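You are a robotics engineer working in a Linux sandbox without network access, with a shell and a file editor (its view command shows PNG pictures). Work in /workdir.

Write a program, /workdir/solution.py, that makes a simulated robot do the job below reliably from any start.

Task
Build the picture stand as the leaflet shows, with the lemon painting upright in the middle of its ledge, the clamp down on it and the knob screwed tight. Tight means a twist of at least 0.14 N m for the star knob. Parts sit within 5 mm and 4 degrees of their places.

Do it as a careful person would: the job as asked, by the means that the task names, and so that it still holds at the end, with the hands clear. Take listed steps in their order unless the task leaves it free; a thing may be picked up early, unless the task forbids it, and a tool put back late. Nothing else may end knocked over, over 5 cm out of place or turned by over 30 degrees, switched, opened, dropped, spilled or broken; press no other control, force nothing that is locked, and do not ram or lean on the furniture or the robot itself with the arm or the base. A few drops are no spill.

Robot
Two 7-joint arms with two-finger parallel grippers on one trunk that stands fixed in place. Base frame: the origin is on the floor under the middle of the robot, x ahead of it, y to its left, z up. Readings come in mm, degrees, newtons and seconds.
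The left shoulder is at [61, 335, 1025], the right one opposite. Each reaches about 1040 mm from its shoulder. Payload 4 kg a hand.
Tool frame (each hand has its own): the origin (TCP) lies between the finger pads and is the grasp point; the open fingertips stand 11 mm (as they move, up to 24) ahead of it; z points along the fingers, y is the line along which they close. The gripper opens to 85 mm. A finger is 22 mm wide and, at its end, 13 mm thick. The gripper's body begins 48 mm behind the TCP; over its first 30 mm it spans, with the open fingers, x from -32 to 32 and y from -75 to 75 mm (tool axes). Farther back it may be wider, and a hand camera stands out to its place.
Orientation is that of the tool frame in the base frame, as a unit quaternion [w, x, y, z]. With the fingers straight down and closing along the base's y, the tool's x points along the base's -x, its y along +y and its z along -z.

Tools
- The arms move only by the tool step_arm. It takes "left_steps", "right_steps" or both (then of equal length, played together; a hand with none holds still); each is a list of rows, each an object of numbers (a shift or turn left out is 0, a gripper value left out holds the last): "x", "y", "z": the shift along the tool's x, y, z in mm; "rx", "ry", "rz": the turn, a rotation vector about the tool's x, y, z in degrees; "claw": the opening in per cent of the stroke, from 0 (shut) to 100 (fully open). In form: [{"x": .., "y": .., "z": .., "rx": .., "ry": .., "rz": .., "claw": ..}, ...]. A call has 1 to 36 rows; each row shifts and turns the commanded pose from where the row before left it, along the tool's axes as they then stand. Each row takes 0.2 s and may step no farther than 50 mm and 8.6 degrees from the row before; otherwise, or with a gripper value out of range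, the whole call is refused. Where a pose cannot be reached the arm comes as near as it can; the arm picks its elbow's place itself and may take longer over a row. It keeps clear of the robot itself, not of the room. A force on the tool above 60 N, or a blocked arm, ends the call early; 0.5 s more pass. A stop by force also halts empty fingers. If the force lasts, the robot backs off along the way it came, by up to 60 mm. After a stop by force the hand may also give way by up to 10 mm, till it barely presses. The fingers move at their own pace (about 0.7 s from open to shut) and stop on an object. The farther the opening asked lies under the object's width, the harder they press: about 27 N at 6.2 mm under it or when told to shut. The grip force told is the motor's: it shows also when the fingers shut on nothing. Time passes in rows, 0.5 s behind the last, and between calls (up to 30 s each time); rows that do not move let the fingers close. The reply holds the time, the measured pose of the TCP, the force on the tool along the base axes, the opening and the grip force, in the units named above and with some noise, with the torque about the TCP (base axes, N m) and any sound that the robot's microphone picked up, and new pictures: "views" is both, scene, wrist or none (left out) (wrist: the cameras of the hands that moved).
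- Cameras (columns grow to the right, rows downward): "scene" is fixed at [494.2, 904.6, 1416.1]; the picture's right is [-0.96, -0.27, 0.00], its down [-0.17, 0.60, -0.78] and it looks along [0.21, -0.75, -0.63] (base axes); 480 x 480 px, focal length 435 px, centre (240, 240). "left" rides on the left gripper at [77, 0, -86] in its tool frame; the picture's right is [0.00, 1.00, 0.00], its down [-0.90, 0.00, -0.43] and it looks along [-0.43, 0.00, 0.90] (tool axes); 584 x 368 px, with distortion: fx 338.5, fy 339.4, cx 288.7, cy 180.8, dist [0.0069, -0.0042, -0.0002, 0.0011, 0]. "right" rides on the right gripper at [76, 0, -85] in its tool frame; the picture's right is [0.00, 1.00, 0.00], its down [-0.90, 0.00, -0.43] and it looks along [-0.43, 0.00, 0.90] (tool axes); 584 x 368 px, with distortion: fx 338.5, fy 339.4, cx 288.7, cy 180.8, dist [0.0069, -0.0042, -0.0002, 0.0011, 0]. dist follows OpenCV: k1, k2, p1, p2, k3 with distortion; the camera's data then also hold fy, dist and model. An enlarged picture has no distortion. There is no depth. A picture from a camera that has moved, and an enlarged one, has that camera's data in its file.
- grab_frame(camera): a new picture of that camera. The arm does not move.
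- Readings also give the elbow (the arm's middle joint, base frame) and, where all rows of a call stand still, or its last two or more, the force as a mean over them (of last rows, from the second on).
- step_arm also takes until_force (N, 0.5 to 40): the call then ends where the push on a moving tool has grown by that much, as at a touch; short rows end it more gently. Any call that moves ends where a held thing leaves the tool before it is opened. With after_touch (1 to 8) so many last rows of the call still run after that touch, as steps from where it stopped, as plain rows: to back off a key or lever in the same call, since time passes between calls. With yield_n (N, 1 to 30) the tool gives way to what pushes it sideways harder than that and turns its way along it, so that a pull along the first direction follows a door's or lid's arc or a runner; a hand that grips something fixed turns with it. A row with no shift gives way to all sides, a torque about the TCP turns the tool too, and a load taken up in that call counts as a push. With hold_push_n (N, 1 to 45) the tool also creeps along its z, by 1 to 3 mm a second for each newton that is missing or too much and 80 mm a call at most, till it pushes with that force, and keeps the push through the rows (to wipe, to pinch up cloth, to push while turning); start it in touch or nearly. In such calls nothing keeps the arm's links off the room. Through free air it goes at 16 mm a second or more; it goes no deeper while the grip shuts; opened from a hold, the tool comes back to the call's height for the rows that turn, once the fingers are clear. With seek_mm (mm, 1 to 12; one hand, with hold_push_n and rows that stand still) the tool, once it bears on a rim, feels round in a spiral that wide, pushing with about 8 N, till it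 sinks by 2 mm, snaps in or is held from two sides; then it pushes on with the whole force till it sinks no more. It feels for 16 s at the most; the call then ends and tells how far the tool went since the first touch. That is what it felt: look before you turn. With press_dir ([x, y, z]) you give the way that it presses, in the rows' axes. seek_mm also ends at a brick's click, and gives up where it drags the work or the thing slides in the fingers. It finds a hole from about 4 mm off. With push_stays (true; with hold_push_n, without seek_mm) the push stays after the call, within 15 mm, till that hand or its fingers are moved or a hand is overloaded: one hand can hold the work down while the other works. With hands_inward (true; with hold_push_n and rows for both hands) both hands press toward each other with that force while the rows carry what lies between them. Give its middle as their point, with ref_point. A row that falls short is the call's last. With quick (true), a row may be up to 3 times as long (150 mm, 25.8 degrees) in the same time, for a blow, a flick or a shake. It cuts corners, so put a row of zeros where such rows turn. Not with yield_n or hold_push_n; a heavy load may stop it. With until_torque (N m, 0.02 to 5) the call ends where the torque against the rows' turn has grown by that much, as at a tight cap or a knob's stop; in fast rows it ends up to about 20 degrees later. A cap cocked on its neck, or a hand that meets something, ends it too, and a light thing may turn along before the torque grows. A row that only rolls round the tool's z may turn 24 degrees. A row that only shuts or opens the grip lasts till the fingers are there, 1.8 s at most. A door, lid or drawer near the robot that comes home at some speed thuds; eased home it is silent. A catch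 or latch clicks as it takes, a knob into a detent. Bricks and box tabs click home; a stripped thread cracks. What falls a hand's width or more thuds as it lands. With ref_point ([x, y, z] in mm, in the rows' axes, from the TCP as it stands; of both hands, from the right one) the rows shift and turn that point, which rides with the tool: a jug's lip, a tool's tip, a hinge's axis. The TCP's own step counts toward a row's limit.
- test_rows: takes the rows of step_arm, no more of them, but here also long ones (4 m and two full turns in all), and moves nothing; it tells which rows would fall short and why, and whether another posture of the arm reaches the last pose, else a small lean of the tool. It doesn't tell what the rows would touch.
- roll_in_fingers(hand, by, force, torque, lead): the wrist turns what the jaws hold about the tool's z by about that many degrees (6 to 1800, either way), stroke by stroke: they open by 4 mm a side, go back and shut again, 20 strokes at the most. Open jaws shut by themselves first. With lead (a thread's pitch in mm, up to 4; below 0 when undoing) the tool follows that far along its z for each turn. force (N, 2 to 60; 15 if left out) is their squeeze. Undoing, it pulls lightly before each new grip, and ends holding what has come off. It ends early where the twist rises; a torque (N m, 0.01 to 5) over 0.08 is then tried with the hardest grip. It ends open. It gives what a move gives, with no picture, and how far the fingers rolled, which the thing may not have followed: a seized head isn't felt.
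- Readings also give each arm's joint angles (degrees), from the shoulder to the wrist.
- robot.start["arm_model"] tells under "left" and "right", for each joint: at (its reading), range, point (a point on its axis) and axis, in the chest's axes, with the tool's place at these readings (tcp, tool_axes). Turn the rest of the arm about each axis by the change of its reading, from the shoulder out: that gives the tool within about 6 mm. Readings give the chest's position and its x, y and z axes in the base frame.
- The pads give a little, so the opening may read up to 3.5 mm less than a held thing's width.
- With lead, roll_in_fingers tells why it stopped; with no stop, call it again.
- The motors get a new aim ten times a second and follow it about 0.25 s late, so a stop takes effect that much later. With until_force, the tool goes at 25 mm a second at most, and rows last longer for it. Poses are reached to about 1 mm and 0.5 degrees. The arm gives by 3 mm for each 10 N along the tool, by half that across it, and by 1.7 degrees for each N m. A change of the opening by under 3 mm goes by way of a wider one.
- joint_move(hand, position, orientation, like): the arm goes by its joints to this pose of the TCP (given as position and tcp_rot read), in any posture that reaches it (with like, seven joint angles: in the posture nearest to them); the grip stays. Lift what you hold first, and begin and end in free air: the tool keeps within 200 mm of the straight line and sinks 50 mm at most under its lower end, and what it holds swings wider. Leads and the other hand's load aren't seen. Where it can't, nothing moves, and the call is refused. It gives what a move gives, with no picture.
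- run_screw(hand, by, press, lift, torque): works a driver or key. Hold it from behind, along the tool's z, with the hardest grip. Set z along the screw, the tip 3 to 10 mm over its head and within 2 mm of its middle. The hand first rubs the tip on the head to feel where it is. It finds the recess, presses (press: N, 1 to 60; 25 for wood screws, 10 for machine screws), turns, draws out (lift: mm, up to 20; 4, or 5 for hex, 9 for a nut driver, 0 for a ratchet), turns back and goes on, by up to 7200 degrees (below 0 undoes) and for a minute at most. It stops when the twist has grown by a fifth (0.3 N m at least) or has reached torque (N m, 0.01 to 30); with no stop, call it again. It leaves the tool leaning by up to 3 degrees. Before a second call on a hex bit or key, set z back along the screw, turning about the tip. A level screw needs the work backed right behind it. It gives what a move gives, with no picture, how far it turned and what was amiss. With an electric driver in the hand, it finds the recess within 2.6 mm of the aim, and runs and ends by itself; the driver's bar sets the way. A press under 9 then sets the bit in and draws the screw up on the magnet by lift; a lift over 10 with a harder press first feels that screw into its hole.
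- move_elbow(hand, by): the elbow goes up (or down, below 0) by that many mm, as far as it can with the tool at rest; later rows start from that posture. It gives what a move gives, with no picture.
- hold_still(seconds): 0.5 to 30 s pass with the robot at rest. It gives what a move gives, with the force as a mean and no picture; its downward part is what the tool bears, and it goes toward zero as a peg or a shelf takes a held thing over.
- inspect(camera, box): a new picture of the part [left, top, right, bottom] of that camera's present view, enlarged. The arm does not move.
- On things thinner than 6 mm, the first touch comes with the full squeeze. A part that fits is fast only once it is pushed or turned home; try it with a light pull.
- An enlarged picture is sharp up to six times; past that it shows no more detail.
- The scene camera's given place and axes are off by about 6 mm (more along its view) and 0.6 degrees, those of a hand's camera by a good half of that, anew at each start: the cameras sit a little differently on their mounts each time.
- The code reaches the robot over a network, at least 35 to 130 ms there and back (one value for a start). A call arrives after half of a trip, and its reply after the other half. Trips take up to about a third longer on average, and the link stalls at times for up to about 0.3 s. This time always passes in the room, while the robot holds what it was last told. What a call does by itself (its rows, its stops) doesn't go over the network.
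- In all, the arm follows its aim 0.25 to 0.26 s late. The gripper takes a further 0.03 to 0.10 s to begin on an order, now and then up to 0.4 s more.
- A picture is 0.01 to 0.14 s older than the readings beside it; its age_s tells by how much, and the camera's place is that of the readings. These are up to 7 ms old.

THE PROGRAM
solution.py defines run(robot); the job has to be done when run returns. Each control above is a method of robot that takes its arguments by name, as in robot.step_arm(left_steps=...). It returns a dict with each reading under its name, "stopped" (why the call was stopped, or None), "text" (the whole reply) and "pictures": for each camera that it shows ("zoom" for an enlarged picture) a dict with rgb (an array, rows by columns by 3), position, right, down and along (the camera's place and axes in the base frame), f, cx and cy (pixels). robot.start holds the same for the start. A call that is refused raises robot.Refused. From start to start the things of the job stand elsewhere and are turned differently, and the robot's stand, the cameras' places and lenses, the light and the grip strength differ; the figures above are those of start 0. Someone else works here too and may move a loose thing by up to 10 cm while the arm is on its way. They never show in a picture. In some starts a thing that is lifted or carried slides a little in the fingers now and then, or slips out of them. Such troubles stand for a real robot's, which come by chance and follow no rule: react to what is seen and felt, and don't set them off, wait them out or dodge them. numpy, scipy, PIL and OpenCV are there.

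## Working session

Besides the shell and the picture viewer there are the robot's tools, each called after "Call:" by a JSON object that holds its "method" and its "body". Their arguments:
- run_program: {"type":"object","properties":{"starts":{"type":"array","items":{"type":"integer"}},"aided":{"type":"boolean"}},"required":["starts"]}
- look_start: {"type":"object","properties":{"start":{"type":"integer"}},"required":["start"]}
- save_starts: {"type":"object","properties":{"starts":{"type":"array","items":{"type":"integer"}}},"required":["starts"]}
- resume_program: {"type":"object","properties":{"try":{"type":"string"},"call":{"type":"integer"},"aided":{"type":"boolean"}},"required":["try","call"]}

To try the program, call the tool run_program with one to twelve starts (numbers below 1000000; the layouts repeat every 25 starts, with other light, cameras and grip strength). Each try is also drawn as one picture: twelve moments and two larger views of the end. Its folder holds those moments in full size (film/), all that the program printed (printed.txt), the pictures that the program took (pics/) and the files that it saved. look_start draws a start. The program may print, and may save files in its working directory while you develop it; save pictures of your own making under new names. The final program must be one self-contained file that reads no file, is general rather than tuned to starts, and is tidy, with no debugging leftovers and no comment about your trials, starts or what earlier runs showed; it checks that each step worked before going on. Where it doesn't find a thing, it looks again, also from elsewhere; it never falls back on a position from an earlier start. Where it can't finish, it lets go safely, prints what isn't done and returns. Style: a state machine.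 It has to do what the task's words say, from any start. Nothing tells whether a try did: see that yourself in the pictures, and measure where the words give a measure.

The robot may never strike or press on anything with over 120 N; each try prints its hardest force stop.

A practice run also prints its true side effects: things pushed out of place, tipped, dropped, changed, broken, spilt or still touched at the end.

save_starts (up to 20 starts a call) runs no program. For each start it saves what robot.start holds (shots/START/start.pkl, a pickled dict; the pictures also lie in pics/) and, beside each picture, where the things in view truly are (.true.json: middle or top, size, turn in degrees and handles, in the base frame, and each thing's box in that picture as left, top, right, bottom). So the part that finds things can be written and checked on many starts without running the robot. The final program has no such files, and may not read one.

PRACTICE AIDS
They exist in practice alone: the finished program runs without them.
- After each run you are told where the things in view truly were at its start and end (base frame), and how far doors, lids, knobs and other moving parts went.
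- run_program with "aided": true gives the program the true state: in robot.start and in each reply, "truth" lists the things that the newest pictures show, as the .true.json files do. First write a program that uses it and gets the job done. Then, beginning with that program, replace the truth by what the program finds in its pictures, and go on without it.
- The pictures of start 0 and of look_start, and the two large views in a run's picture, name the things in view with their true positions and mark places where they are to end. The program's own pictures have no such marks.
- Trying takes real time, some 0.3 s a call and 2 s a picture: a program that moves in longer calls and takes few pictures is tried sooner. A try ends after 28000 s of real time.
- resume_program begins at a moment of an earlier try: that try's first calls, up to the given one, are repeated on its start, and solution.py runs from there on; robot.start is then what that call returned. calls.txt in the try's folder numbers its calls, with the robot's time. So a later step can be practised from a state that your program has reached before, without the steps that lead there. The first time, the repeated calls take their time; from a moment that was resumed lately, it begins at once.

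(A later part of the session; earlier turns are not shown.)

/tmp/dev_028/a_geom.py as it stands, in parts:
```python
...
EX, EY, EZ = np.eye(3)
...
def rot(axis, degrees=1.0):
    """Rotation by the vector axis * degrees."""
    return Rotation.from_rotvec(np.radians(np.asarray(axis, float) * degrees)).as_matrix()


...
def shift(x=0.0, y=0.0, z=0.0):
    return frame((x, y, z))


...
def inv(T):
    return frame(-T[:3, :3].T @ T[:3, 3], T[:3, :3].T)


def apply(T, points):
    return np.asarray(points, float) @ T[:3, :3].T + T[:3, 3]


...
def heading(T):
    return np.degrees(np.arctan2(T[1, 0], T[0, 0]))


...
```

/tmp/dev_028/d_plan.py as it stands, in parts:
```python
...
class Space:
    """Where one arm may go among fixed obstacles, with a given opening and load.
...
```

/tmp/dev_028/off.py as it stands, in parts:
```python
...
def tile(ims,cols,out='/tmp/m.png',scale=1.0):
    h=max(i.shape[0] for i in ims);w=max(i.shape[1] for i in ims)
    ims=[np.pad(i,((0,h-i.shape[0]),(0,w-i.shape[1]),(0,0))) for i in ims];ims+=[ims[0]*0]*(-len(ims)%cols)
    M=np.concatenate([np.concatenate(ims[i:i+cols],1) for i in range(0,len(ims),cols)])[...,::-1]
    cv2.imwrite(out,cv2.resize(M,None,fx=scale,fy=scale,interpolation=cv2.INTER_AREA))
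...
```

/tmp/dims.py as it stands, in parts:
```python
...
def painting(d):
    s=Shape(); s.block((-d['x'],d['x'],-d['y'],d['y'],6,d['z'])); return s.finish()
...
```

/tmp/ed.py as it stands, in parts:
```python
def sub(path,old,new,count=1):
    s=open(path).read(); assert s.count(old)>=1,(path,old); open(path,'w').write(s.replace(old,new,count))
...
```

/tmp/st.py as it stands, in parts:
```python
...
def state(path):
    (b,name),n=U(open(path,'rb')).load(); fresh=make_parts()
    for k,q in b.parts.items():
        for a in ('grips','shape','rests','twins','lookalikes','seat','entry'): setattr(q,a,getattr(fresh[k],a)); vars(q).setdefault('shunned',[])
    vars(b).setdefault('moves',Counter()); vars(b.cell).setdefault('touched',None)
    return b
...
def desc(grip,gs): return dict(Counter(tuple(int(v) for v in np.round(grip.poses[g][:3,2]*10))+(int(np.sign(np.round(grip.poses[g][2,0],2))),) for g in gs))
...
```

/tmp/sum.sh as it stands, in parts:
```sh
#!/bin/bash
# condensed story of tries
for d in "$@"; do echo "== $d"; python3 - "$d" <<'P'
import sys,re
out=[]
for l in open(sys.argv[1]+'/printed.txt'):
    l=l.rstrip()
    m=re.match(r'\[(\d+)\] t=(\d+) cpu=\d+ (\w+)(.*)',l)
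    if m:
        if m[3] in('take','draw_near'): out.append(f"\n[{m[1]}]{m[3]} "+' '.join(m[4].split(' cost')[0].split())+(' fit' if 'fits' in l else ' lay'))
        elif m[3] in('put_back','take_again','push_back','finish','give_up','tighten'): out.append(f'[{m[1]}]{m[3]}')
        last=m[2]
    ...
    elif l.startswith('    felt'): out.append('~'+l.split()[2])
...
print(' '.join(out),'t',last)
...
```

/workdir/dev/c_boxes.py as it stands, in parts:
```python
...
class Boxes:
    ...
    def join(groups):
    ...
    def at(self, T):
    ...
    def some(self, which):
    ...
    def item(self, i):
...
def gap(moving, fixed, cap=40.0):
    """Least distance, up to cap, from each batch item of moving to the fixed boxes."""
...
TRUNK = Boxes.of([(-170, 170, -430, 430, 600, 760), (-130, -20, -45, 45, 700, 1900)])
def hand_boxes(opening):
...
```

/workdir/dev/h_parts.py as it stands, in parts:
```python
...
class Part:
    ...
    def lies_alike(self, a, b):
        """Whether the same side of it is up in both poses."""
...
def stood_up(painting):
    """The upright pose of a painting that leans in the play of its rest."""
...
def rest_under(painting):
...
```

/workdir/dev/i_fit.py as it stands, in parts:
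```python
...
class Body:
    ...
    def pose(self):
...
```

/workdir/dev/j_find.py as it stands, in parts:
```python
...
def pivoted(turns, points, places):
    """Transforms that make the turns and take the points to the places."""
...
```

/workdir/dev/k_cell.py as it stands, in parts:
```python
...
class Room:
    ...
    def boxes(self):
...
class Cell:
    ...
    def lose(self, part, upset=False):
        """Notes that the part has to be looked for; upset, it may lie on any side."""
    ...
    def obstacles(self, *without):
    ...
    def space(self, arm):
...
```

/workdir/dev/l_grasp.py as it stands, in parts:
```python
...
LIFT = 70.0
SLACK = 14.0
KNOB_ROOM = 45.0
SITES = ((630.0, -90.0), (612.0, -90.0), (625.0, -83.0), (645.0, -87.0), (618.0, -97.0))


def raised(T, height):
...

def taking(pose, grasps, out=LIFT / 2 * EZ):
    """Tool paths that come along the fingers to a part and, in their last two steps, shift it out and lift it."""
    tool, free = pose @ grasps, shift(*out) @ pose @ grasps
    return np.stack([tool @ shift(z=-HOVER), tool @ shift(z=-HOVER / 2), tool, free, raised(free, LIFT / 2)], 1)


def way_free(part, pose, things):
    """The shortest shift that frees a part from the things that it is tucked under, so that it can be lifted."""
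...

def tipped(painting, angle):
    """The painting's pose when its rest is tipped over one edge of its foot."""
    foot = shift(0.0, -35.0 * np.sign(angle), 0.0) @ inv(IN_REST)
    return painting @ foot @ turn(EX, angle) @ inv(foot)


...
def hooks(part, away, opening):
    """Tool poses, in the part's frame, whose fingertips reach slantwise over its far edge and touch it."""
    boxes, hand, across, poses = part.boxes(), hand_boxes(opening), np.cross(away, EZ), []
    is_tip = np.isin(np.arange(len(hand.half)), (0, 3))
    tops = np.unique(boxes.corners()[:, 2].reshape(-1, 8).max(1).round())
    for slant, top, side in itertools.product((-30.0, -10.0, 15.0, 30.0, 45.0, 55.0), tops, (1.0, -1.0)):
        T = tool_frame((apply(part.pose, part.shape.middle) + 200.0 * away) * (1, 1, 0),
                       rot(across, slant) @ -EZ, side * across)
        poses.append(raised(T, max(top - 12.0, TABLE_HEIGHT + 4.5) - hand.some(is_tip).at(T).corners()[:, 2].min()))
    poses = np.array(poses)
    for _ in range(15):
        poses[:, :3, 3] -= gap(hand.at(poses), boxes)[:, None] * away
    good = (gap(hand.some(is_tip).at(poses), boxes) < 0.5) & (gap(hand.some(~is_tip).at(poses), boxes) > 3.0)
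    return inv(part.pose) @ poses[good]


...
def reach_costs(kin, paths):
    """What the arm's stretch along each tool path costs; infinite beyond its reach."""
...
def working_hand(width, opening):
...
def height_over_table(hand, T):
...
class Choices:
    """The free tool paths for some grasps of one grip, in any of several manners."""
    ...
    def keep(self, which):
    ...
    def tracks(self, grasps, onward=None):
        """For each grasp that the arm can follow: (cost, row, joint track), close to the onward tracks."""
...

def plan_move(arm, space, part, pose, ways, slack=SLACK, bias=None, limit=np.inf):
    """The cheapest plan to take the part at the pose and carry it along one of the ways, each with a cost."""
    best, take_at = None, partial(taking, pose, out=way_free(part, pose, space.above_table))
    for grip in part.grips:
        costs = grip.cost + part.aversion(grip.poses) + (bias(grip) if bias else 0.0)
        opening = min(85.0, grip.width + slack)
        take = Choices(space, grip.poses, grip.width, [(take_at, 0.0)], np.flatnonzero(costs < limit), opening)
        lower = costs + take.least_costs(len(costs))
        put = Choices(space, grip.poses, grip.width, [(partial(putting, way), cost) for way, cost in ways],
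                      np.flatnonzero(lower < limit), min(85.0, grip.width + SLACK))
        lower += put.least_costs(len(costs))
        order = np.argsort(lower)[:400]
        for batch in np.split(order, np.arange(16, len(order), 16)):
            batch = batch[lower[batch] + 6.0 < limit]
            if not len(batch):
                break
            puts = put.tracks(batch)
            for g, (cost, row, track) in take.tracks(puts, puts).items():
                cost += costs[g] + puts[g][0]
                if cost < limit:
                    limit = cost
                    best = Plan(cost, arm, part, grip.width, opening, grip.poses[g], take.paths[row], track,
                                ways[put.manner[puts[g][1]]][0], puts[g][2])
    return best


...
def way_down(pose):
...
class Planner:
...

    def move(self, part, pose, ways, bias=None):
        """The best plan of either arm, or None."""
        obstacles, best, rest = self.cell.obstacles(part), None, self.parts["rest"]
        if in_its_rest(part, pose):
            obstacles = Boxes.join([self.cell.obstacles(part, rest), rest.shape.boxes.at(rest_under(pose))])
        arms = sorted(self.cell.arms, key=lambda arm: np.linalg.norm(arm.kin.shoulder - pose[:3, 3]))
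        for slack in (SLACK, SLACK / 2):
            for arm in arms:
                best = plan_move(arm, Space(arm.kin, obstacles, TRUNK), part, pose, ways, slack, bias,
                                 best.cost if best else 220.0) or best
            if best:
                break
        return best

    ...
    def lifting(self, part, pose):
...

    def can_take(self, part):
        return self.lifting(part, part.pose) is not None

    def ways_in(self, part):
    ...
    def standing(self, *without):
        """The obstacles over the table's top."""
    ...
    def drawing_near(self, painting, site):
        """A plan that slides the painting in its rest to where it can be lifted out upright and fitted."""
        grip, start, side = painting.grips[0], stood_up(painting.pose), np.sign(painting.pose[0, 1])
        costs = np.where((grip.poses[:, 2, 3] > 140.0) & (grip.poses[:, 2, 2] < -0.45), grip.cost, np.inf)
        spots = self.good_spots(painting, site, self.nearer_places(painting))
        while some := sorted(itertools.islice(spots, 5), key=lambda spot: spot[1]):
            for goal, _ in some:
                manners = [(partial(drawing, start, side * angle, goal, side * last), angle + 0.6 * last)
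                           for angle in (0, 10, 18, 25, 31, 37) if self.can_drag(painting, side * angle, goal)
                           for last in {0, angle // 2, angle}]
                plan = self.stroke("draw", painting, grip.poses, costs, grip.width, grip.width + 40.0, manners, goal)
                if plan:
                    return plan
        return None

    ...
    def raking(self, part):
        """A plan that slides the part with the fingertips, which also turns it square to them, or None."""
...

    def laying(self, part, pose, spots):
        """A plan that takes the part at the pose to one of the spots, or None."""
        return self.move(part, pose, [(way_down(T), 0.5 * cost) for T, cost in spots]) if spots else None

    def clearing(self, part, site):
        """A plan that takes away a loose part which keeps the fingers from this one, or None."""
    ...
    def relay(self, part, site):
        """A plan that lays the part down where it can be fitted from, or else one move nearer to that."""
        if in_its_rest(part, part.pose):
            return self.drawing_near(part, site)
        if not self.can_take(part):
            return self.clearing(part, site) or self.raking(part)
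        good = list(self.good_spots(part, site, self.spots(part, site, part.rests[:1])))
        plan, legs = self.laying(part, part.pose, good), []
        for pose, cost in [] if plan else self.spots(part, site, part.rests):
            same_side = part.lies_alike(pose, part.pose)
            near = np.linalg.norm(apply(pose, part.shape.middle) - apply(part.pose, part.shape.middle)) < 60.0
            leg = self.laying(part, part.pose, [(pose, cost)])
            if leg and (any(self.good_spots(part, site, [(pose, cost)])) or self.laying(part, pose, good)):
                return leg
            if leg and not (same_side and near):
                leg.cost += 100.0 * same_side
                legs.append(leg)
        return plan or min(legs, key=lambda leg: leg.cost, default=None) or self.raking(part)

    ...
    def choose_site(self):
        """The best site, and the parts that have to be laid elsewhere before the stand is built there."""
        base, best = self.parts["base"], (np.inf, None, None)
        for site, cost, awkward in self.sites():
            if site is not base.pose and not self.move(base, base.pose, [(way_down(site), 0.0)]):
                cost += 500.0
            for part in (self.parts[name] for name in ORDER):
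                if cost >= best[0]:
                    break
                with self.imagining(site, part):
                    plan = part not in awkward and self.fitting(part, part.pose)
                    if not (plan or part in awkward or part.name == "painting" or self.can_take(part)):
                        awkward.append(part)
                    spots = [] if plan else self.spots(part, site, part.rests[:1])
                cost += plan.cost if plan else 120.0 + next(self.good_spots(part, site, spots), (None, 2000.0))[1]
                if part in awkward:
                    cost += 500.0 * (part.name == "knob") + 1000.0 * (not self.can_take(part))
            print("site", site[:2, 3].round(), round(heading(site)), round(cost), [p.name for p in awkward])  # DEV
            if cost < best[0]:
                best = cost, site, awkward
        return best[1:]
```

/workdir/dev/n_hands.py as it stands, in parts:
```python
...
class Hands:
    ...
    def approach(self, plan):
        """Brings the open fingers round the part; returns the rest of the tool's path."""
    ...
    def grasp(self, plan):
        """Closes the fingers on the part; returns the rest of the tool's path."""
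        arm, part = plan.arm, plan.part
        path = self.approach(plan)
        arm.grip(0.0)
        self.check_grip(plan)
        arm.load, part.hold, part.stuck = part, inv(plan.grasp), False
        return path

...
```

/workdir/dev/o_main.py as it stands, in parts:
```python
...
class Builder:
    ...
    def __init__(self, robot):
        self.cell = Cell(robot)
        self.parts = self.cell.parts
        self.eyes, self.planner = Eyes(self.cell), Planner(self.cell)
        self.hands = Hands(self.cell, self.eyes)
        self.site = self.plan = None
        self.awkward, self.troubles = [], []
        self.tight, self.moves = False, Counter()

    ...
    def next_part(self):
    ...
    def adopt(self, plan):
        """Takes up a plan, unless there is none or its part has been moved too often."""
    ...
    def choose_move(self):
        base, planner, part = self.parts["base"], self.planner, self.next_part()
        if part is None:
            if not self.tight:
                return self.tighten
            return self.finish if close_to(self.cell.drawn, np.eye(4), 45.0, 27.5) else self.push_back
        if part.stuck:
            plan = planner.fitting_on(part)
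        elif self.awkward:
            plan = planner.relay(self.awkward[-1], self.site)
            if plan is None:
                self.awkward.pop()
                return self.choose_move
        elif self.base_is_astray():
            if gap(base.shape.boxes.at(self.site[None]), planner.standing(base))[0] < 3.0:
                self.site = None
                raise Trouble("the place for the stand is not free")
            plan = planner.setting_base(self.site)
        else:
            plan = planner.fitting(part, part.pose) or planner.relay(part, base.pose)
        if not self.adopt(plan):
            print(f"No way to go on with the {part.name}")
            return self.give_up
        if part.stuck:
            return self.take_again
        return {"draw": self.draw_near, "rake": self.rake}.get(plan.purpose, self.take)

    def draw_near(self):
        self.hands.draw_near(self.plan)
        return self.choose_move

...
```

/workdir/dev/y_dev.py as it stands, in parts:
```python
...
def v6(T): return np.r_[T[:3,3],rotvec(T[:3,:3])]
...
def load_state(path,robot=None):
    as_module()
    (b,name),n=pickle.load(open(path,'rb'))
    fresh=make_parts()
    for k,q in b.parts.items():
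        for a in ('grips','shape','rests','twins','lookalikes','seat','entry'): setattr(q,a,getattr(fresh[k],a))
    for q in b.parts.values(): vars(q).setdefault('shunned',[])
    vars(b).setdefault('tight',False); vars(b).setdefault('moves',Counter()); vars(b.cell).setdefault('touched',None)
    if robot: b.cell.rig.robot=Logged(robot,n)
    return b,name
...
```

```bash
cd /workdir; /tmp/sum.sh runs/030_start12 runs/030_start21 | cut -c1-420; grep -n "rake\|found ledge" runs/030_start12/printed.txt | cut -c1-160 | head -30; ls runs/030_start12/*.jpg | grep "/f" | head -5
```

```text
== runs/030_start12

[33]take base right lay 
[63]take mast left fit <Trouble: the mast is no longer where it was> <[82] found mast [702. 180. 747.] up [-0. -1. -0.]> 
[82]take mast left fit 20.9 3.2 0.5! seated[2.9 0.9] 
[127]take right post left fit <[146] heard thud, thud> <Trouble: test drop> <[165] found right post [759.  47. 765.] up [ 0.09 -0.97 -0.22]> 
[165]take right post left fit 21.9 4.5 0.5! seated[0.9 0.4] 
[214]take left post left fit <Trouble: test drop> <[245] found left post [723. 191. 748.] up [-0. -1.  0.]> 
[245]take left post left fit 25.7! ~12.9 3.9 0.1 seated[0.5 0.3] 
[293]take ledge left fit <Trouble: test drop> <[333] found ledge [862. -11. 756.] up [ 0.    0.45 -0.9 ]> <[355] found ledge [862. -11. 756.] up [ 0.    0.45 -0.9 ]> <[378] found ledge [862. -12. 756.] up [-0.    0.45 -0.9 ]> <[400] found ledge [863. -11. 756.] up [ 0.    0.45 -0.9 ]> <[422] found ledge [863. -12. 756.] up [-0.    0.45 -0.9 ]> <[445] found ledge [863. -14. 756.] up [ 0.    0.45 -0.9 ]> <[467] found l
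== runs/030_start21

[32]take clamp left lay <Trouble: the clamp is no longer where it was> <[47] found clamp [ 666. -174.  769.] up [ 0. -1. -0.]> 
[47]take clamp right lay 
[77]take base right lay 
[110]take mast left fit 21.1 4.4 0.6! seated[2.3 0.9] 
[156]take right post left fit 21.0 4.6 0.2! seated[0.7 0.8] 
[206]take left post left fit <Trouble: test drop> <[247] found left post [766.  93. 764.] up [ 0.97 -0.12 -0.19]> <No way to go on with the left post> [247]give_up <Not done: fitting the left post, fitting the ledge, fitting the rail, fitting the painting, fit> t 521
155:    [333] found ledge [862. -11. 756.] up [ 0.    0.45 -0.9 ]
157:[333] t=716 cpu=143 rake ledge left cost 263 w 70 grasp [ 27. -26. -30.] [ 0.4 -0.8  0.4] [821.  23.]
169:    [355] found ledge [862. -11. 756.] up [ 0.    0.45 -0.9 ]
171:[355] t=775 cpu=167 rake ledge right cost 269 w 70 grasp [-29. -27. -30.] [-0.5 -0.8  0.4] [821. -46.]
181:    [378] found ledge [862. -12. 756.] up [-0.    0.45 -0.9 ]
183:[378] t=850 cpu=176 rake ledge left cost 285 w 70 grasp [ 28. -27. -30.] [ 0.5 -0.8  0.4] [821.  23.]
194:    [400] found ledge [863. -11. 756.] up [ 0.    0.45 -0.9 ]
196:[400] t=905 cpu=198 rake ledge right cost 285 w 70 grasp [-28. -27. -30.] [-0.5 -0.8  0.4] [822. -46.]
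206:    [422] found ledge [863. -12. 756.] up [-0.    0.45 -0.9 ]
208:[422] t=970 cpu=208 rake ledge right cost 303 w 70 grasp [-27. -27. -30.] [-0.5 -0.8  0.4] [822. -47.]
218:    [445] found ledge [863. -14. 756.] up [ 0.    0.45 -0.9 ]
220:[445] t=1021 cpu=217 rake ledge left cost 313 w 70 grasp [ 30. -28. -30.] [ 0.5 -0.8  0.4] [821.  21.]
231:    [467] found ledge [863. -13. 756.] up [ 0.    0.45 -0.9 ]
233:[467] t=1077 cpu=242 rake ledge right cost 318 w 70 grasp [-26. -26. -29.] [-0.4 -0.8  0.4] [822. -48.]
243:    [489] found ledge [865. -13. 756.] up [ 0.    0.45 -0.9 ]
245:[489] t=1144 cpu=251 rake ledge left cost 317 w 70 grasp [ 31. -28. -30.] [ 0.5 -0.8  0.4] [823.  21.]
256:    [512] found ledge [865. -13. 756.] up [ 0.    0.45 -0.9 ]
runs/030_start12/f165_rightpost_0.jpg
runs/030_start12/f165_rightpost_1.jpg
runs/030_start12/f165_rightpost_2.jpg
runs/030_start12/f245_leftpost_0.jpg
runs/030_start12/f245_leftpost_1.jpg
```

```bash
cd /workdir; export OPENBLAS_NUM_THREADS=1; cat /tmp/t35.py; cat dev/c_boxes.py; python3 mont.py /tmp/m.png 3 0.5 runs/030_start12/f333_ledge_*.jpg runs/030_start21/f247_leftpost_*.jpg
```

```text
exec(open('/tmp/st.py').read())
def show(q): return None if q is None else (q.purpose,q.part.name,q.arm.name,round(q.cost),int(q.width),q.grasp[:3,3].round(),(q.part.pose@q.grasp)[:3,2].round(1),(q.take_path[3]-q.take_path[2])[:3,3].round(),apply(q.way[-1],q.part.shape.middle).round())
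b=state('/workdir/runs/028_start17/s_search_142.pkl'); q=b.parts['right post']; q.pose=pickle.load(open('/tmp/P17.pkl','rb'))@turn(EZ,180); t=time.time()
print(show(b.planner.fitting(q,q.pose)),round(time.time()-t)); print(show(b.planner.relay(q,b.site)),round(time.time()-t))
# ------------------------------------------------------------------ solids

class Boxes:
    """Oriented boxes with rounded margins; centres and axes may carry a batch axis."""

    def __init__(self, centre, axes, half, radius):
        self.centre, self.axes, self.half, self.radius = centre, axes, half, radius

    @staticmethod
    def of(spans, radius=0.0):
        """From rows (x0, x1, y0, y1, z0, z1)."""
        s = np.array(spans, float).reshape(-1, 3, 2)
        return Boxes(s.mean(2), np.tile(np.eye(3), (len(s), 1, 1)),
                     np.abs(s[..., 1] - s[..., 0]) / 2, np.zeros(len(s)) + radius)

    @staticmethod
    def join(groups):
        groups = list(groups) or [Boxes.of([])]
        return Boxes(np.concatenate([g.centre for g in groups], -2),
                     np.concatenate([g.axes for g in groups], -3),
                     np.concatenate([g.half for g in groups]),
                     np.concatenate([g.radius for g in groups]))

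    def at(self, T):
        R = T[..., None, :3, :3]
        centre = (R @ self.centre[..., None])[..., 0] + T[..., None, :3, 3]
        return Boxes(centre, R @ self.axes, self.half, self.radius)

    def grown(self, by):
        return Boxes(self.centre, self.axes, self.half, self.radius + by)

    def some(self, which):
        return Boxes(self.centre[which], self.axes[which], self.half[which], self.radius[which])

    def item(self, i):
        return Boxes(self.centre[i], self.axes[i], self.half, self.radius)

    def corners(self):
        signs = np.array(list(itertools.product((-1, 1), repeat=3)))
        local = signs * self.half[:, None]
        return (self.centre[:, None] + local @ self.axes.transpose(0, 2, 1)).reshape(-1, 3)


def gap(moving, fixed, cap=40.0):
    """Least distance, up to cap, from each batch item of moving to the fixed boxes."""
    n = len(moving.centre)
    out = np.full(n, cap)
    if not len(fixed.half) or not n:
        return out
    if n > 600:
        return np.concatenate([gap(moving.item(slice(i, i + 600)), fixed, cap) for i in range(0, n, 600)])
    to_local = fixed.axes.transpose(1, 0, 2).reshape(3, -1)
    local = (moving.centre @ to_local).reshape(n, -1, len(fixed.half), 3)
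    local -= np.einsum("bi,bij->bj", fixed.centre, fixed.axes)
    outside = np.maximum(np.abs(local) - fixed.half, 0.0)
    reach = np.linalg.norm(moving.half, axis=1) + moving.radius + cap
    i, a, b = np.nonzero((outside ** 2).sum(-1) < (reach[:, None] + fixed.radius) ** 2)
    if not len(i):
        return out
    t, ha, hb = local[i, a, b], moving.half[a], fixed.half[b]
    A = moving.axes[i, a].transpose(0, 2, 1) @ fixed.axes[b]
    near = np.clip(t, -hb, hb)
    for _ in range(3):
        own = t + np.einsum("ki,kij->kj", np.clip(np.einsum("kij,kj->ki", A, near - t), -ha, ha), A)
        near = np.clip(own, -hb, hb)
    eye = np.broadcast_to(np.eye(3), A.shape)
    crossed = np.cross(A[:, :, None], eye[:, None]).reshape(-1, 9, 3)
    axes = np.concatenate([A, eye, crossed, (own - near)[:, None]], 1)
    size = np.linalg.norm(axes, axis=2)
    apart = (np.abs(axes @ t[..., None]) - np.abs(axes) @ hb[..., None]
             - np.abs(axes @ A.transpose(0, 2, 1)) @ ha[..., None])[..., 0]
    apart = np.where(size > 1e-3, apart / np.maximum(size, 1e-3), -1e3).max(1)
    np.minimum.at(out, i, apart - moving.radius[a] - fixed.radius[b])
    return out


def first_hit(eye, rays, boxes, shrink=0.0):
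    """The multiple of each ray from the eye at which it first meets one of the boxes."""
    half = boxes.half + boxes.radius[:, None] * 0.9 - shrink
    o = np.einsum("bi,bij->bj", eye - boxes.centre, boxes.axes)
    d = (rays @ boxes.axes.transpose(1, 0, 2).reshape(3, -1)).reshape(len(rays), len(half), 3)
    d = 1.0 / np.where(np.abs(d) < 1e-9, 1e-9, d)
    t0, t1 = (-half - o) * d, (half - o) * d
    enter, leave = np.minimum(t0, t1).max(2), np.maximum(t0, t1).min(2)
    return np.where((enter < leave) & (enter > 0), enter, np.inf).min(1, initial=np.inf)


def hidden(eye, points, boxes, shrink=0.0):
    """Which points the boxes hide from the eye."""
    return first_hit(eye, points - eye, boxes, shrink) < 1.0


def fingertip(opening):
    """How far the fingertips stand ahead of the TCP."""
    return 24.0 - 57.0 * (1.0 - np.sqrt(1.0 - ((opening / 2.0 - 6.0) / 57.0) ** 2))


def finger_boxes(opening):
    h, t = opening / 2.0, fingertip(opening)
    return Boxes.of([(x0, x1, s * y0, s * y1, z0, z1) for s in (1, -1)
                     for x0, x1, y0, y1, z0, z1 in ((-11, 11, h, h + 13, t - 38, t),
                                                    (-15, 15, h, h + 31, t - 58, t - 37),
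                                                    (-20, 20, 58, 76, -60, -32))])


def knuckle_boxes(opening):
    """The links that slant from the middle of the palm out to the fingers."""
    link, slant = Boxes.of([(-12, 12, -6, 6, 0, 57)]), np.degrees(np.arcsin((opening / 2.0 - 6.0) / 57.0))
    return Boxes.join([link.at(shift(0.0, 13.5 * s, -78.0) @ turn(EX, -slant * s)) for s in (1, -1)])


PALM = Boxes.of([(-20, 20, -76, 76, -92, -56), (-20, 20, -40, 40, -60, -46),
                 (-56, -30, -18, 18, -120, -80), (58, 100, -17, 17, -122, -80),
                 (30, 82, -50, 50, -167, -140)])
WRIST = Boxes.of([(-12, 12, -12, 12, -240, -122)], 25.0)
TRUNK = Boxes.of([(-170, 170, -430, 430, 600, 760), (-130, -20, -45, 45, 700, 1900)])


def hand_boxes(opening):
    return Boxes.join([finger_boxes(opening), PALM, WRIST])


def limb_boxes(kin, points):
    """Capsules for forearm, elbow, wrist, wrist link, upper arm and base column."""
    ends = ((3, 5), (3, 3), (5, 5), (5, 6), (1, 3), (0, 1))
    a, b = (points[:, [e[k] for e in ends]] for k in (0, 1))
    b[:, 3] = (a[:, 3] + b[:, 3]) / 2
    axes = np.zeros(a.shape + (3,))
    axes[..., 2] = z = unit(b - a + 1e-6 * EZ)
    axes[..., 0] = x = unit(np.cross(z, (0.36, 0.48, 0.8)))
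    axes[..., 1] = np.cross(z, x)
    half = np.array([kin.fore, 0, 0, 84.0, kin.upper, 130.0])[:, None] * EZ / 2
    return Boxes((a + b) / 2, axes, half, np.array([48.0, 66.0, 58.0, 44.0, 54.0, 54.0]))
```

View /tmp/m.png

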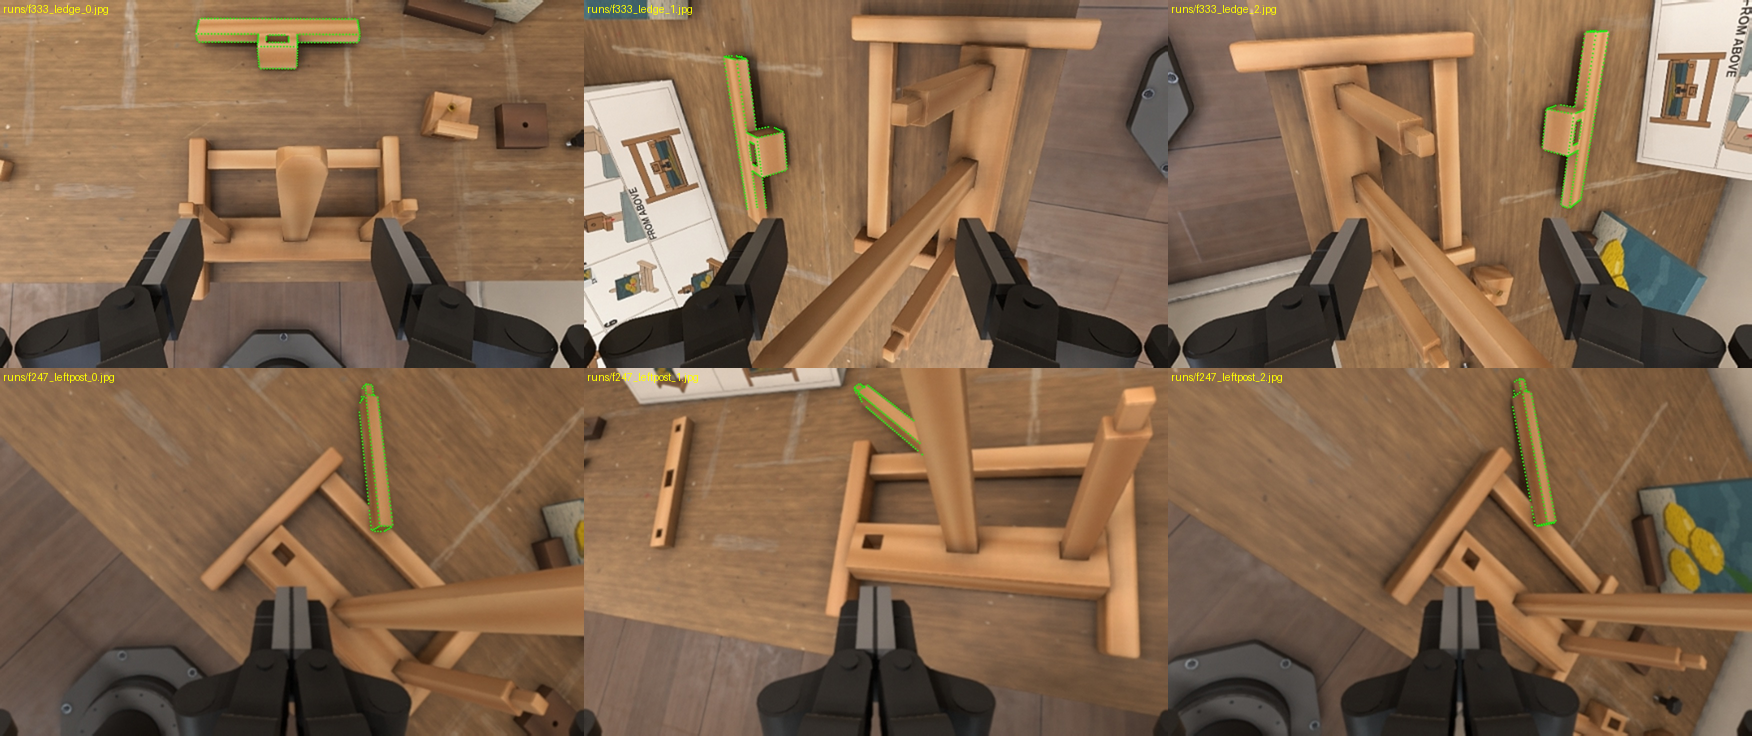

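```bash
cd /workdir; export OPENBLAS_NUM_THREADS=1; cat > /tmp/t41.py <<'E'
exec(open('/tmp/w1.py').read())
def show(q): return None if q is None else (q.purpose,q.part.name,q.arm.name,round(q.cost),int(q.width),q.grasp[:3,3].round(),(q.part.pose@q.grasp)[:3,2].round(1),(q.take_path[3]-q.take_path[2])[:3,3].round(),apply(q.way[-1],q.part.shape.middle).round())
def diag(b,name):
    c=b.cell; p=b.parts[name]; pose=p.pose
    print(name,v6(pose).round(),pose[2,:3].round(2),'gap',gap(p.shape.boxes.at(pose[None]),b.planner.standing(p)))
    for arm in c.arms:
        sp=Space(arm.kin,c.obstacles(p),TRUNK); out=way_free(p,pose,sp.above_table); print(arm.name,'out',out.round())
        for grip in p.grips:
            al=np.arange(len(grip.cost)); paths=taking(pose,grip.poses,out)
            rc=np.isfinite(reach_costs(arm.kin,paths)); ab=height_over_table(working_hand(grip.width,grip.width+7),paths[:,2])>1.8
            take=Choices(sp,grip.poses,grip.width,[(partial(taking,pose,out=out),0.0)],al,grip.width+7)
            t=take.tracks(np.unique(take.grasp)[:300])
            print('  w',grip.width,len(al),'reach',rc.sum(),'above',(rc&ab).sum(),'free',len(take.grasp),'tracks',len(t),min([round(v[0]+grip.cost[g]) for g,v in t.items()],default=None))
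    print(show(b.planner.lifting(p,pose)))
if __name__=='__main__':
  for f,n in (('runs/030_start21/s_choose_move_247.pkl','left post'),('runs/030_start12/s_choose_move_333.pkl','ledge'),('runs/030_start15/s_choose_move_738.pkl','clamp')):
    diag(state(f),n)
E
python3 /tmp/t41.py 2>&1 | cut -c1-200 | head -90
```

```text
left post [ 704.   29.  781. -112.  -39.  -88.] [ 0.97 -0.12 -0.19] gap [-2.17]
left out [ 0.  0. 35.]
  w 20.0 2286 reach 922 above 0 free 0 tracks 0 None
  w 16.0 2332 reach 289 above 209 free 0 tracks 0 None
right out [ 0.  0. 35.]
  w 20.0 2286 reach 592 above 0 free 0 tracks 0 None
  w 16.0 2332 reach 547 above 276 free 0 tracks 0 None
None
ledge [ 858.  -11.  778.  112. -113.  -27.] [ 0.    0.45 -0.9 ] gap [40.]
left out [ 0.  0. 35.]
  w 52.0 600 reach 240 above 51 free 0 tracks 0 None
  w 34.8 910 reach 0 above 0 free 0 tracks 0 None
  w 21.0 552 reach 38 above 0 free 0 tracks 0 None
right out [ 0.  0. 35.]
  w 52.0 600 reach 240 above 51 free 0 tracks 0 None
  w 34.8 910 reach 0 above 0 free 0 tracks 0 None
  w 21.0 552 reach 40 above 0 free 0 tracks 0 None
None
clamp [ 930.   87.  756.   -8. -123.  123.] [-0. -1.  0.] gap [1.52]
left out [ 0.  0. 35.]
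  w 50.0 630 reach 0 above 0 free 0 tracks 0 None
  w 32.9 238 reach 46 above 0 free 0 tracks 0 None
  w 54.0 250 reach 50 above 2 free 0 tracks 0 None
  w 17.0 250 reach 80 above 45 free 11 tracks 0 None
right out [ 0.  0. 35.]
  w 50.0 630 reach 0 above 0 free 0 tracks 0 None
  w 32.9 238 reach 50 above 0 free 0 tracks 0 None
  w 54.0 250 reach 4 above 0 free 0 tracks 0 None
  w 17.0 250 reach 0 above 0 free 0 tracks 0 None
None
```

```bash
cd /workdir; python3 - <<'E'
import glob,re,os
tot=0; sl=0
for d in sorted(glob.glob('runs/0[12][0-9]_start*')+glob.glob('runs/03*_start*')):
    if '023_start7' in d or not os.path.exists(d+'/printed.txt'): continue
    L=open(d+'/printed.txt').read().split('\n')
    if not any(l.startswith('[0] t=0') for l in L[:3]): continue
    part=state=None; ev=[]; takes=0
    for l in L:
        m=re.match(r'\[(\d+)\] t=(\d+) cpu=\d+ (\w+) ?(.*)',l)
        if m:
            state=m[3]
            if state=='take': part=m[4].split(' cost')[0].rsplit(' ',1)[0]; takes+=1
        if 'left the tool' in l and 'STOP' in l: ev.append(f'{part}/{state}')
        if 'has slid' in l: ev.append(f'({part} slid/{state})')
        if 'fingers stand at 0' in l: ev.append(f'({part} 0mm/{state})')
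    end=[l for l in L if l.startswith(('The stand','Not done','Not seen','Traceback'))]
    print(d[5:],takes,' '.join(ev),'|',(end[-1][:40] if end else '-'))
E
```

```text
013_start1 5  | Traceback (most recent call last):
013_start10 1  | Traceback (most recent call last):
014_start1 2  | -
014_start10 2  | -
019_start4 8 mast/carry (mast slid/insert) | -
019_start8 9 mast/take ledge/carry | -
023_start0 9  | Not done: fitting the knob, tightening t
023_start2 11  | The stand is built and the knob is tight
023_start3 12 base/take rail/take (clamp slid/insert) | The stand is built and the knob is tight
023_start5 11  | The stand is built and the knob is tight
023_start6 13  | Not done: fitting the painting, fitting 
024_start1 4  | -
024_start10 1  | -
024_start4 1  | -
024_start6 1  | -
025_start25 11  | The stand is built and the knob is tight
025_start26 9  | The stand is built and the knob is tight
025_start31 9  | The stand is built and the knob is tight
025_start32 11 mast/take | Not seen at its place: right post
025_start34 2  | Not done: fitting the mast, fitting the 
025_start36 15 left post/take | Not done: fitting the clamp, fitting the
026_start27 9  | Not done: fitting the clamp, fitting the
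026_start28 11 (rail 0mm/draw_near) | The stand is built and the knob is tight
026_start29 9  | The stand is built and the knob is tight
026_start30 11  | The stand is built and the knob is tight
026_start33 13 right post/take ledge/take | The stand is built and the knob is tight
026_start35 9 left post/carry | The stand is built and the knob is tight
026_start59 10  | The stand is built and the knob is tight
026_start61 11 left post/take clamp/take | The stand is built and the knob is tight
028_start12 0  | Not done: fitting the mast, fitting the 
028_start13 1  | Not done: fitting the mast, fitting the 
028_start14 10  | The stand is built and the knob is tight
028_start15 13 (rail 0mm/take) rail/search clamp/take | The stand is built and the knob is tight
028_start16 1  | Not done: fitting the right post, fittin
028_start17 4 right post/carry | Not done: fitting the right post, fittin
028_start18 9  | The stand is built and the knob is tight
028_start19 9  | The stand is built and the knob is tight
028_start20 4 right post/take | Not done: fitting the right post, fittin
028_start21 15  | Not done: fitting the rail, fitting the 
028_start22 12  | The stand is built and the knob is tight
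028_start23 11  | The stand is built and the knob is tight
029_start12 0  | Traceback (most recent call last):
029_start13 0  | Traceback (most recent call last):
029_start15 0  | Traceback (most recent call last):
029_start16 0  | Traceback (most recent call last):
029_start20 0  | Traceback (most recent call last):
029_start21 0  | Traceback (most recent call last):
030_start12 8  | Not done: fitting the ledge, fitting the
030_start13 13 (rail 0mm/take) rail/search rail/carry | Not done: fitting the painting, fitting 
030_start15 18 right post/take left post/take left post/take rail/take rail/carry | Not done: fitting the clamp, fitting the
030_start16 15  | The stand is built and the knob is tight
030_start20 10  | Not done: fitting the clamp, fitting the
030_start21 6  | Not done: fitting the left post, fitting
```

```bash
cd /workdir; cp -r dev /tmp/dev_030; cat /tmp/ed.py; cat > /tmp/e1.py <<'E'
exec(open('/tmp/ed.py').read())
L='/workdir/dev/l_grasp.py'; N='/workdir/dev/n_hands.py'; O='/workdir/dev/o_main.py'
sub(L,'''def taking(pose, grasps, out=LIFT / 2 * EZ):
    """Tool paths that come along the fingers to a part and, in their last two steps, shift it out and lift it."""
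    tool, free = pose @ grasps, shift(*out) @ pose @ grasps
    return''','''def swung(pose, grasps, skew):
    """For each grasp, the part's pose when it is swung by the skew about the upright between the fingertips."""
    tips = (pose @ grasps @ (0.0, 0.0, 12.0, 1.0))[:, :3]
    return pivoted(np.tile(rot(EZ, skew), (len(tips), 1, 1)), tips, tips) @ pose


def taking(pose, grasps, out=LIFT / 2 * EZ, skew=0.0):
    """Tool paths that come along the fingers to a part and, in their last two steps, shift it out and lift it.

    Fingers that come with a skew swing the part round as they shut.
    """
    tool = swung(pose, grasps, skew) @ grasps
    free = shift(*out) @ tool
    return''')
sub(L,'''def tipped(painting, angle):''','''def can_swing(part, pose, grasps, skew, opening, things):
    """For each grasp: whether the open fingers pass the part with that skew, and it has room to swing round."""
    path, here = taking(pose, grasps, skew=skew), part.shape.boxes.at(pose[None])
    passing = [gap(hand_boxes(opening).at(path[:, k]), here.item(0), 5.0) for k in (1, 2)]
    rooms = [gap(part.shape.boxes.at(swung(pose, grasps, share * skew)), things, 5.0) for share in (0.5, 1.0)]
    return (np.minimum(*passing) > 2.5) & (np.minimum(*rooms) > min(gap(here, things)[0], 0.0) - 3.0)


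def tipped(painting, angle):''')
sub(L,'''    good = (gap(hand.some(is_tip).at(poses), boxes) < 0.5) & (gap(hand.some(~is_tip).at(poses), boxes) > 3.0)
''','''    bite = -gap(hand.some(is_tip).at(shift(*(2.0 * EZ - 12.0 * away)) @ poses), boxes)
    good = (bite > 3.5) & (gap(hand.some(~is_tip).at(poses), boxes) > 3.0)
''')
sub(L,'''def plan_move(arm, space, part, pose, ways, slack=SLACK, bias=None, limit=np.inf):''','''def plan_move(arm, space, part, pose, ways, slack, skew, bias, limit):''')
sub(L,'''out=way_free(part, pose, space.above_table))
''','''out=way_free(part, pose, space.above_table), skew=skew)
''')
sub(L,'''        opening = min(85.0, grip.width + slack)
        take = Choices(space, grip.poses, grip.width, [(take_at, 0.0)], np.flatnonzero(costs < limit), opening)
''','''        opening = min(85.0, (grip.width + 34.0 * np.sin(np.radians(abs(skew)))) / np.cos(np.radians(skew)) + slack)
        take = Choices(space, grip.poses, grip.width, [(take_at, 0.0)], np.flatnonzero(costs < limit), opening)
        if skew:
            take.keep(can_swing(part, pose, grip.poses[take.grasp], skew, opening, space.above_table))
''')
sub(L,'''    def move(self, part, pose, ways, bias=None):''','''    def move(self, part, pose, ways, bias=None, skew=0.0):''')
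sub(L,'''part, pose, ways, slack, bias,''','''part, pose, ways, slack, skew, bias,''')
sub(L,'''    def can_take(self, part):
        return self.lifting(part, part.pose) is not None
''','''    def can_take(self, part, limit=np.inf):
        plan = self.lifting(part, part.pose)
        return plan is not None and plan.cost < limit
''')
sub(L,'''        grip, start, side = painting.grips[0], stood_up(painting.pose), np.sign(painting.pose[0, 1])
''','''        painting.pose = stood_up(painting.pose)
        grip, start, side = painting.grips[0], painting.pose, np.sign(painting.pose[0, 1])
''')
sub(L,'''    def laying(self, part, pose, spots):
        """A plan that takes the part at the pose to one of the spots, or None."""
        return self.move(part, pose, [(way_down(T), 0.5 * cost) for T, cost in spots]) if spots else None
''','''    def laying(self, part, pose, spots, skew=0.0):
        """A plan that takes the part at the pose to one of the spots, or None."""
        return self.move(part, pose, [(way_down(T), 0.5 * cost) for T, cost in spots], skew=skew) if spots else None

    def swinging(self, part, site):
        """A plan that takes the part with the least skew and lays it down, its usual side up if it can, or None."""
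        spots = [(T, cost + 60.0 * (not part.lies_alike(T, part.rests[0])))
                 for T, cost in self.spots(part, site, part.rests)]
        return next(filter(None, (self.laying(part, part.pose, spots, skew) for skew in SKEWS)), None)
''')
sub(L,'''self.clearing(part, site) or self.raking(part)''','''self.swinging(part, site) or self.clearing(part, site) or self.raking(part)''')
sub(L,'''        return plan or min(legs, key=lambda leg: leg.cost, default=None) or self.raking(part)''','''        plan = plan or min(legs, key=lambda leg: leg.cost, default=None)
        return plan or self.swinging(part, site) or self.raking(part)''')
sub(L,'''part.name == "painting" or self.can_take(part)):''','''part.name == "painting" or self.can_take(part, EASY)):''')
sub(L,'''KNOB_ROOM = 45.0
''','''KNOB_ROOM = 45.0
EASY = 90.0
SKEWS = (15.0, -15.0, 28.0, -28.0, 40.0, -40.0, 50.0, -50.0)
''')
sub(N,'''        path = self.approach(plan)
        goal, self.cell.touched = stood_up(painting.pose @ inv(planned) @ plan.way[-1]), rest_under(painting.pose)
''','''        path = self.approach(plan)
        path[2:] = stood_up(painting.pose) @ inv(painting.pose) @ path[2:]
        goal, self.cell.touched = stood_up(painting.pose) @ inv(planned) @ plan.way[-1], rest_under(painting.pose)
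''')
sub(O,'''        if not self.adopt(plan):
            print(f"No way to go on with the {part.name}")
            return self.give_up
''','''        if not self.adopt(plan):
            return self.look_again
''')
sub(O,'''    def draw_near(self):''','''    def look_again(self):
        """With no way to go on: measures the part anew, once, in case it isn't quite where it was thought to be."""
        part = self.next_part()
        print(f"No way to go on with the {part.name}")
        if part in self.doubted:
            return self.give_up
        self.doubted.append(part)
        self.cell.lose(part)
        return self.search

    def draw_near(self):''')
sub(O,'''self.awkward, self.troubles = [], []''','''self.awkward, self.doubted, self.troubles = [], [], []''')
E
python3 /tmp/e1.py; sed -i "s/vars(b).setdefault('moves',Counter());/vars(b).setdefault('moves',Counter()); vars(b).setdefault('doubted',[]);/" /tmp/st.py dev/y_dev.py
export OPENBLAS_NUM_THREADS=1; cat > /tmp/t42.py <<'E'
exec(open('/tmp/w1.py').read())
def show(q): return None if q is None else (q.purpose,q.part.name,q.arm.name,round(q.cost),int(q.width),int(q.opening),q.grasp[:3,3].round(),q.take_path[2][:3,2].round(1),'skew',round(heading(q.take_path[2]@inv(q.part.pose@q.grasp))),apply(q.way[-1],q.part.shape.middle).round(),q.way[-1][2,:3].round(1))
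for f,n in (('runs/030_start21/s_choose_move_247.pkl','left post'),('runs/030_start12/s_choose_move_333.pkl','ledge'),('runs/030_start15/s_choose_move_738.pkl','clamp'),('runs/030_start13/s_choose_move_533.pkl','painting')):
    b=state(f); t=time.time(); print(show(b.planner.relay(b.parts[n],b.parts['base'].pose)),round(time.time()-t))
    if n!='painting': t=time.time(); print('   rake',show(b.planner.raking(b.parts[n])),round(time.time()-t))
E
python3 /tmp/t42.py 2>&1 | cut -c1-250 | head -40
```

```text
def sub(path,old,new,count=1):
    s=open(path).read(); assert s.count(old)>=1,(path,old); open(path,'w').write(s.replace(old,new,count))
def cut(path,a,b,new):
    s=open(path).read(); i=s.index(a); j=s.index(b,i) if b else len(s); open(path,'w').write(s[:i]+new+s[j:])
('lay', 'left post', 'right', 123, 16, 50, array([18.,  0., 67.]), array([ 0.1,  0.6, -0.8]), 'skew', 28, array([616., 282., 750.]), array([1., 0., 0.])) 3
   rake None 0
None 7
   rake None 1
('lay', 'clamp', 'left', 66, 17, 40, array([ 18., -46.,   0.]), array([ 0.7, -0.3, -0.7]), 'skew', -15, array([604., 348., 769.]), array([ 0., -1.,  0.])) 5
   rake None 1
('draw', 'painting', 'right', 65, 17, 57, array([ 15.,   0., 169.]), array([ 0.5,  0.1, -0.8]), 'skew', -2, array([ 879., -327.,  827.]), array([0., 0., 1.])) 21
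```

```bash
cd /workdir; export OPENBLAS_NUM_THREADS=1; cat > /tmp/t43.py <<'E'
exec(open('/tmp/w1.py').read())
def diag(b,name,skews):
    c=b.cell; p=b.parts[name]; pose=p.pose
    print(name,v6(pose).round(),pose[2,:3].round(2),'gap',gap(p.shape.boxes.at(pose[None]),b.planner.standing(p)),'base',v6(b.parts['base'].pose).round())
    for skew in skews:
      for arm in c.arms:
        sp=Space(arm.kin,c.obstacles(p),TRUNK); out=way_free(p,pose,sp.above_table)
        for grip in p.grips:
            opening = min(85.0, (grip.width + 34.0 * np.sin(np.radians(abs(skew)))) / np.cos(np.radians(skew)) + 7)
            al=np.arange(len(grip.cost)); paths=taking(pose,grip.poses,out,skew)
            rc=np.isfinite(reach_costs(arm.kin,paths)); ab=height_over_table(working_hand(grip.width,opening),paths[:,2])>1.8
            take=Choices(sp,grip.poses,grip.width,[(partial(taking,pose,out=out,skew=skew),0.0)],al,opening); n=len(take.grasp)
            take.keep(can_swing(p,pose,grip.poses[take.grasp],skew,opening,sp.above_table))
            t=take.tracks(np.unique(take.grasp)[:300])
            if (rc&ab).sum(): print(skew,arm.name,'  w',grip.width,len(al),'reach',rc.sum(),'above',(rc&ab).sum(),'free',n,'swing',len(take.grasp),'tracks',len(t),min([round(v[0]+grip.cost[g]) for g,v in t.items()],default=None))
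if __name__=='__main__': diag(state('runs/030_start12/s_choose_move_333.pkl'),'ledge',(15,-15,28,-28,40,-40,50,-50,60,-60))
E
python3 /tmp/t43.py 2>&1 | cut -c1-200 | head -90
```

```text
ledge [ 858.  -11.  778.  112. -113.  -27.] [ 0.    0.45 -0.9 ] gap [40.] base [624. -33. 740.   0.  -0. -90.]
15 left   w 52.0 600 reach 172 above 39 free 0 swing 0 tracks 0 None
15 right   w 52.0 600 reach 240 above 51 free 0 swing 0 tracks 0 None
-15 left   w 52.0 600 reach 240 above 51 free 21 swing 0 tracks 0 None
-15 right   w 52.0 600 reach 194 above 51 free 21 swing 0 tracks 0 None
28 left   w 52.0 600 reach 48 above 17 free 0 swing 0 tracks 0 None
28 right   w 52.0 600 reach 242 above 51 free 22 swing 0 tracks 0 None
-28 left   w 52.0 600 reach 240 above 51 free 17 swing 0 tracks 0 None
-28 right   w 52.0 600 reach 110 above 29 free 0 swing 0 tracks 0 None
40 right   w 52.0 600 reach 240 above 51 free 30 swing 0 tracks 0 None
-40 left   w 52.0 600 reach 240 above 51 free 31 swing 0 tracks 0 None
50 right   w 52.0 600 reach 240 above 51 free 48 swing 0 tracks 0 None
-50 left   w 52.0 600 reach 240 above 51 free 37 swing 0 tracks 0 None
60 right   w 52.0 600 reach 200 above 51 free 51 swing 0 tracks 0 None
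-60 left   w 52.0 600 reach 182 above 47 free 47 swing 0 tracks 0 None
```

```bash
cd /workdir; export OPENBLAS_NUM_THREADS=1; cat > /tmp/t44.py <<'E'
exec(open('/tmp/w1.py').read())
b=state('runs/030_start12/s_choose_move_333.pkl'); c=b.cell; p=b.parts['ledge']; pose=p.pose
for skew,arm in ((-15,c.arms[0]),(-15,c.arms[1]),(28,c.arms[1]),(-28,c.arms[0])):
    sp=Space(arm.kin,c.obstacles(p),TRUNK); grip=p.grips[0]
    opening = min(85.0, (grip.width + 34.0 * np.sin(np.radians(abs(skew)))) / np.cos(np.radians(skew)) + 7)
    take=Choices(sp,grip.poses,grip.width,[(partial(taking,pose,skew=skew),0.0)],np.arange(len(grip.cost)),opening)
    G=grip.poses[take.grasp]; path=take.paths; here=p.shape.boxes.at(pose[None])
    print(skew,arm.name,opening,desc(grip,take.grasp))
    print(gap(hand_boxes(opening).at(path[:,2]),here.item(0),5.0).round(1)); print(gap(p.shape.boxes.at(swung(pose,G,skew)),sp.above_table,5.0).round(1))
    print('tracks',len(take.tracks(np.unique(take.grasp))))
E
python3 /tmp/t44.py 2>&1 | cut -c1-200 | head -90
```

```text
-15 left 69.94463392398248 {(0, -9, 5, -1): 11, (0, -9, 5, 1): 10}
[-5.9 -5.9 -5.9 -7.  -5.9 -7.  -2.7 -2.7  0.1 -4.3  0.1 -4.3  0.1 -3.9 -4.   0.1 -3.9 -4.   0.4  0.3  0.3]
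[5. 5. 5. 5. 5. 5. 5. 5. 5. 5. 5. 5. 5. 5. 5. 5. 5. 5. 5. 5. 5.]
tracks 0
-15 right 69.94463392398248 {(0, -9, 5, -1): 11, (0, -9, 5, 1): 10}
[-5.9 -5.9 -5.9 -7.  -5.9 -7.  -2.7 -2.7  0.1 -4.3  0.1 -4.3  0.1 -3.9 -4.   0.1 -3.9 -4.   0.4  0.3  0.3]
[5. 5. 5. 5. 5. 5. 5. 5. 5. 5. 5. 5. 5. 5. 5. 5. 5. 5. 5. 5. 5.]
tracks 0
28 right 83.9717633123203 {(0, -9, 5, -1): 11, (0, -9, 5, 1): 11}
[ -9.2  -9.2 -11.9 -16.9 -11.9 -16.9 -13.1 -13.1  -3.8  -8.8  -3.8  -8.8  -6.5 -11.5 -15.1  -6.5 -11.5 -15.1  -7.1 -10.6  -7.1 -10.6]
[5. 5. 5. 5. 5. 5. 5. 5. 5. 5. 5. 5. 5. 5. 5. 5. 5. 5. 5. 5. 5. 5.]
tracks 0
-28 left 83.9717633123203 {(0, -9, 5, -1): 11, (0, -9, 5, 1): 6}
[ -9.2  -9.2 -11.9 -16.9 -11.9 -16.9 -13.1  -3.8  -8.8  -8.8  -6.5 -11.5 -15.1 -11.5 -15.1  -7.1 -10.6]
[5. 5. 5. 5. 5. 5. 5. 5. 5. 5. 5. 5. 5. 5. 5. 5. 5.]
tracks 14
```

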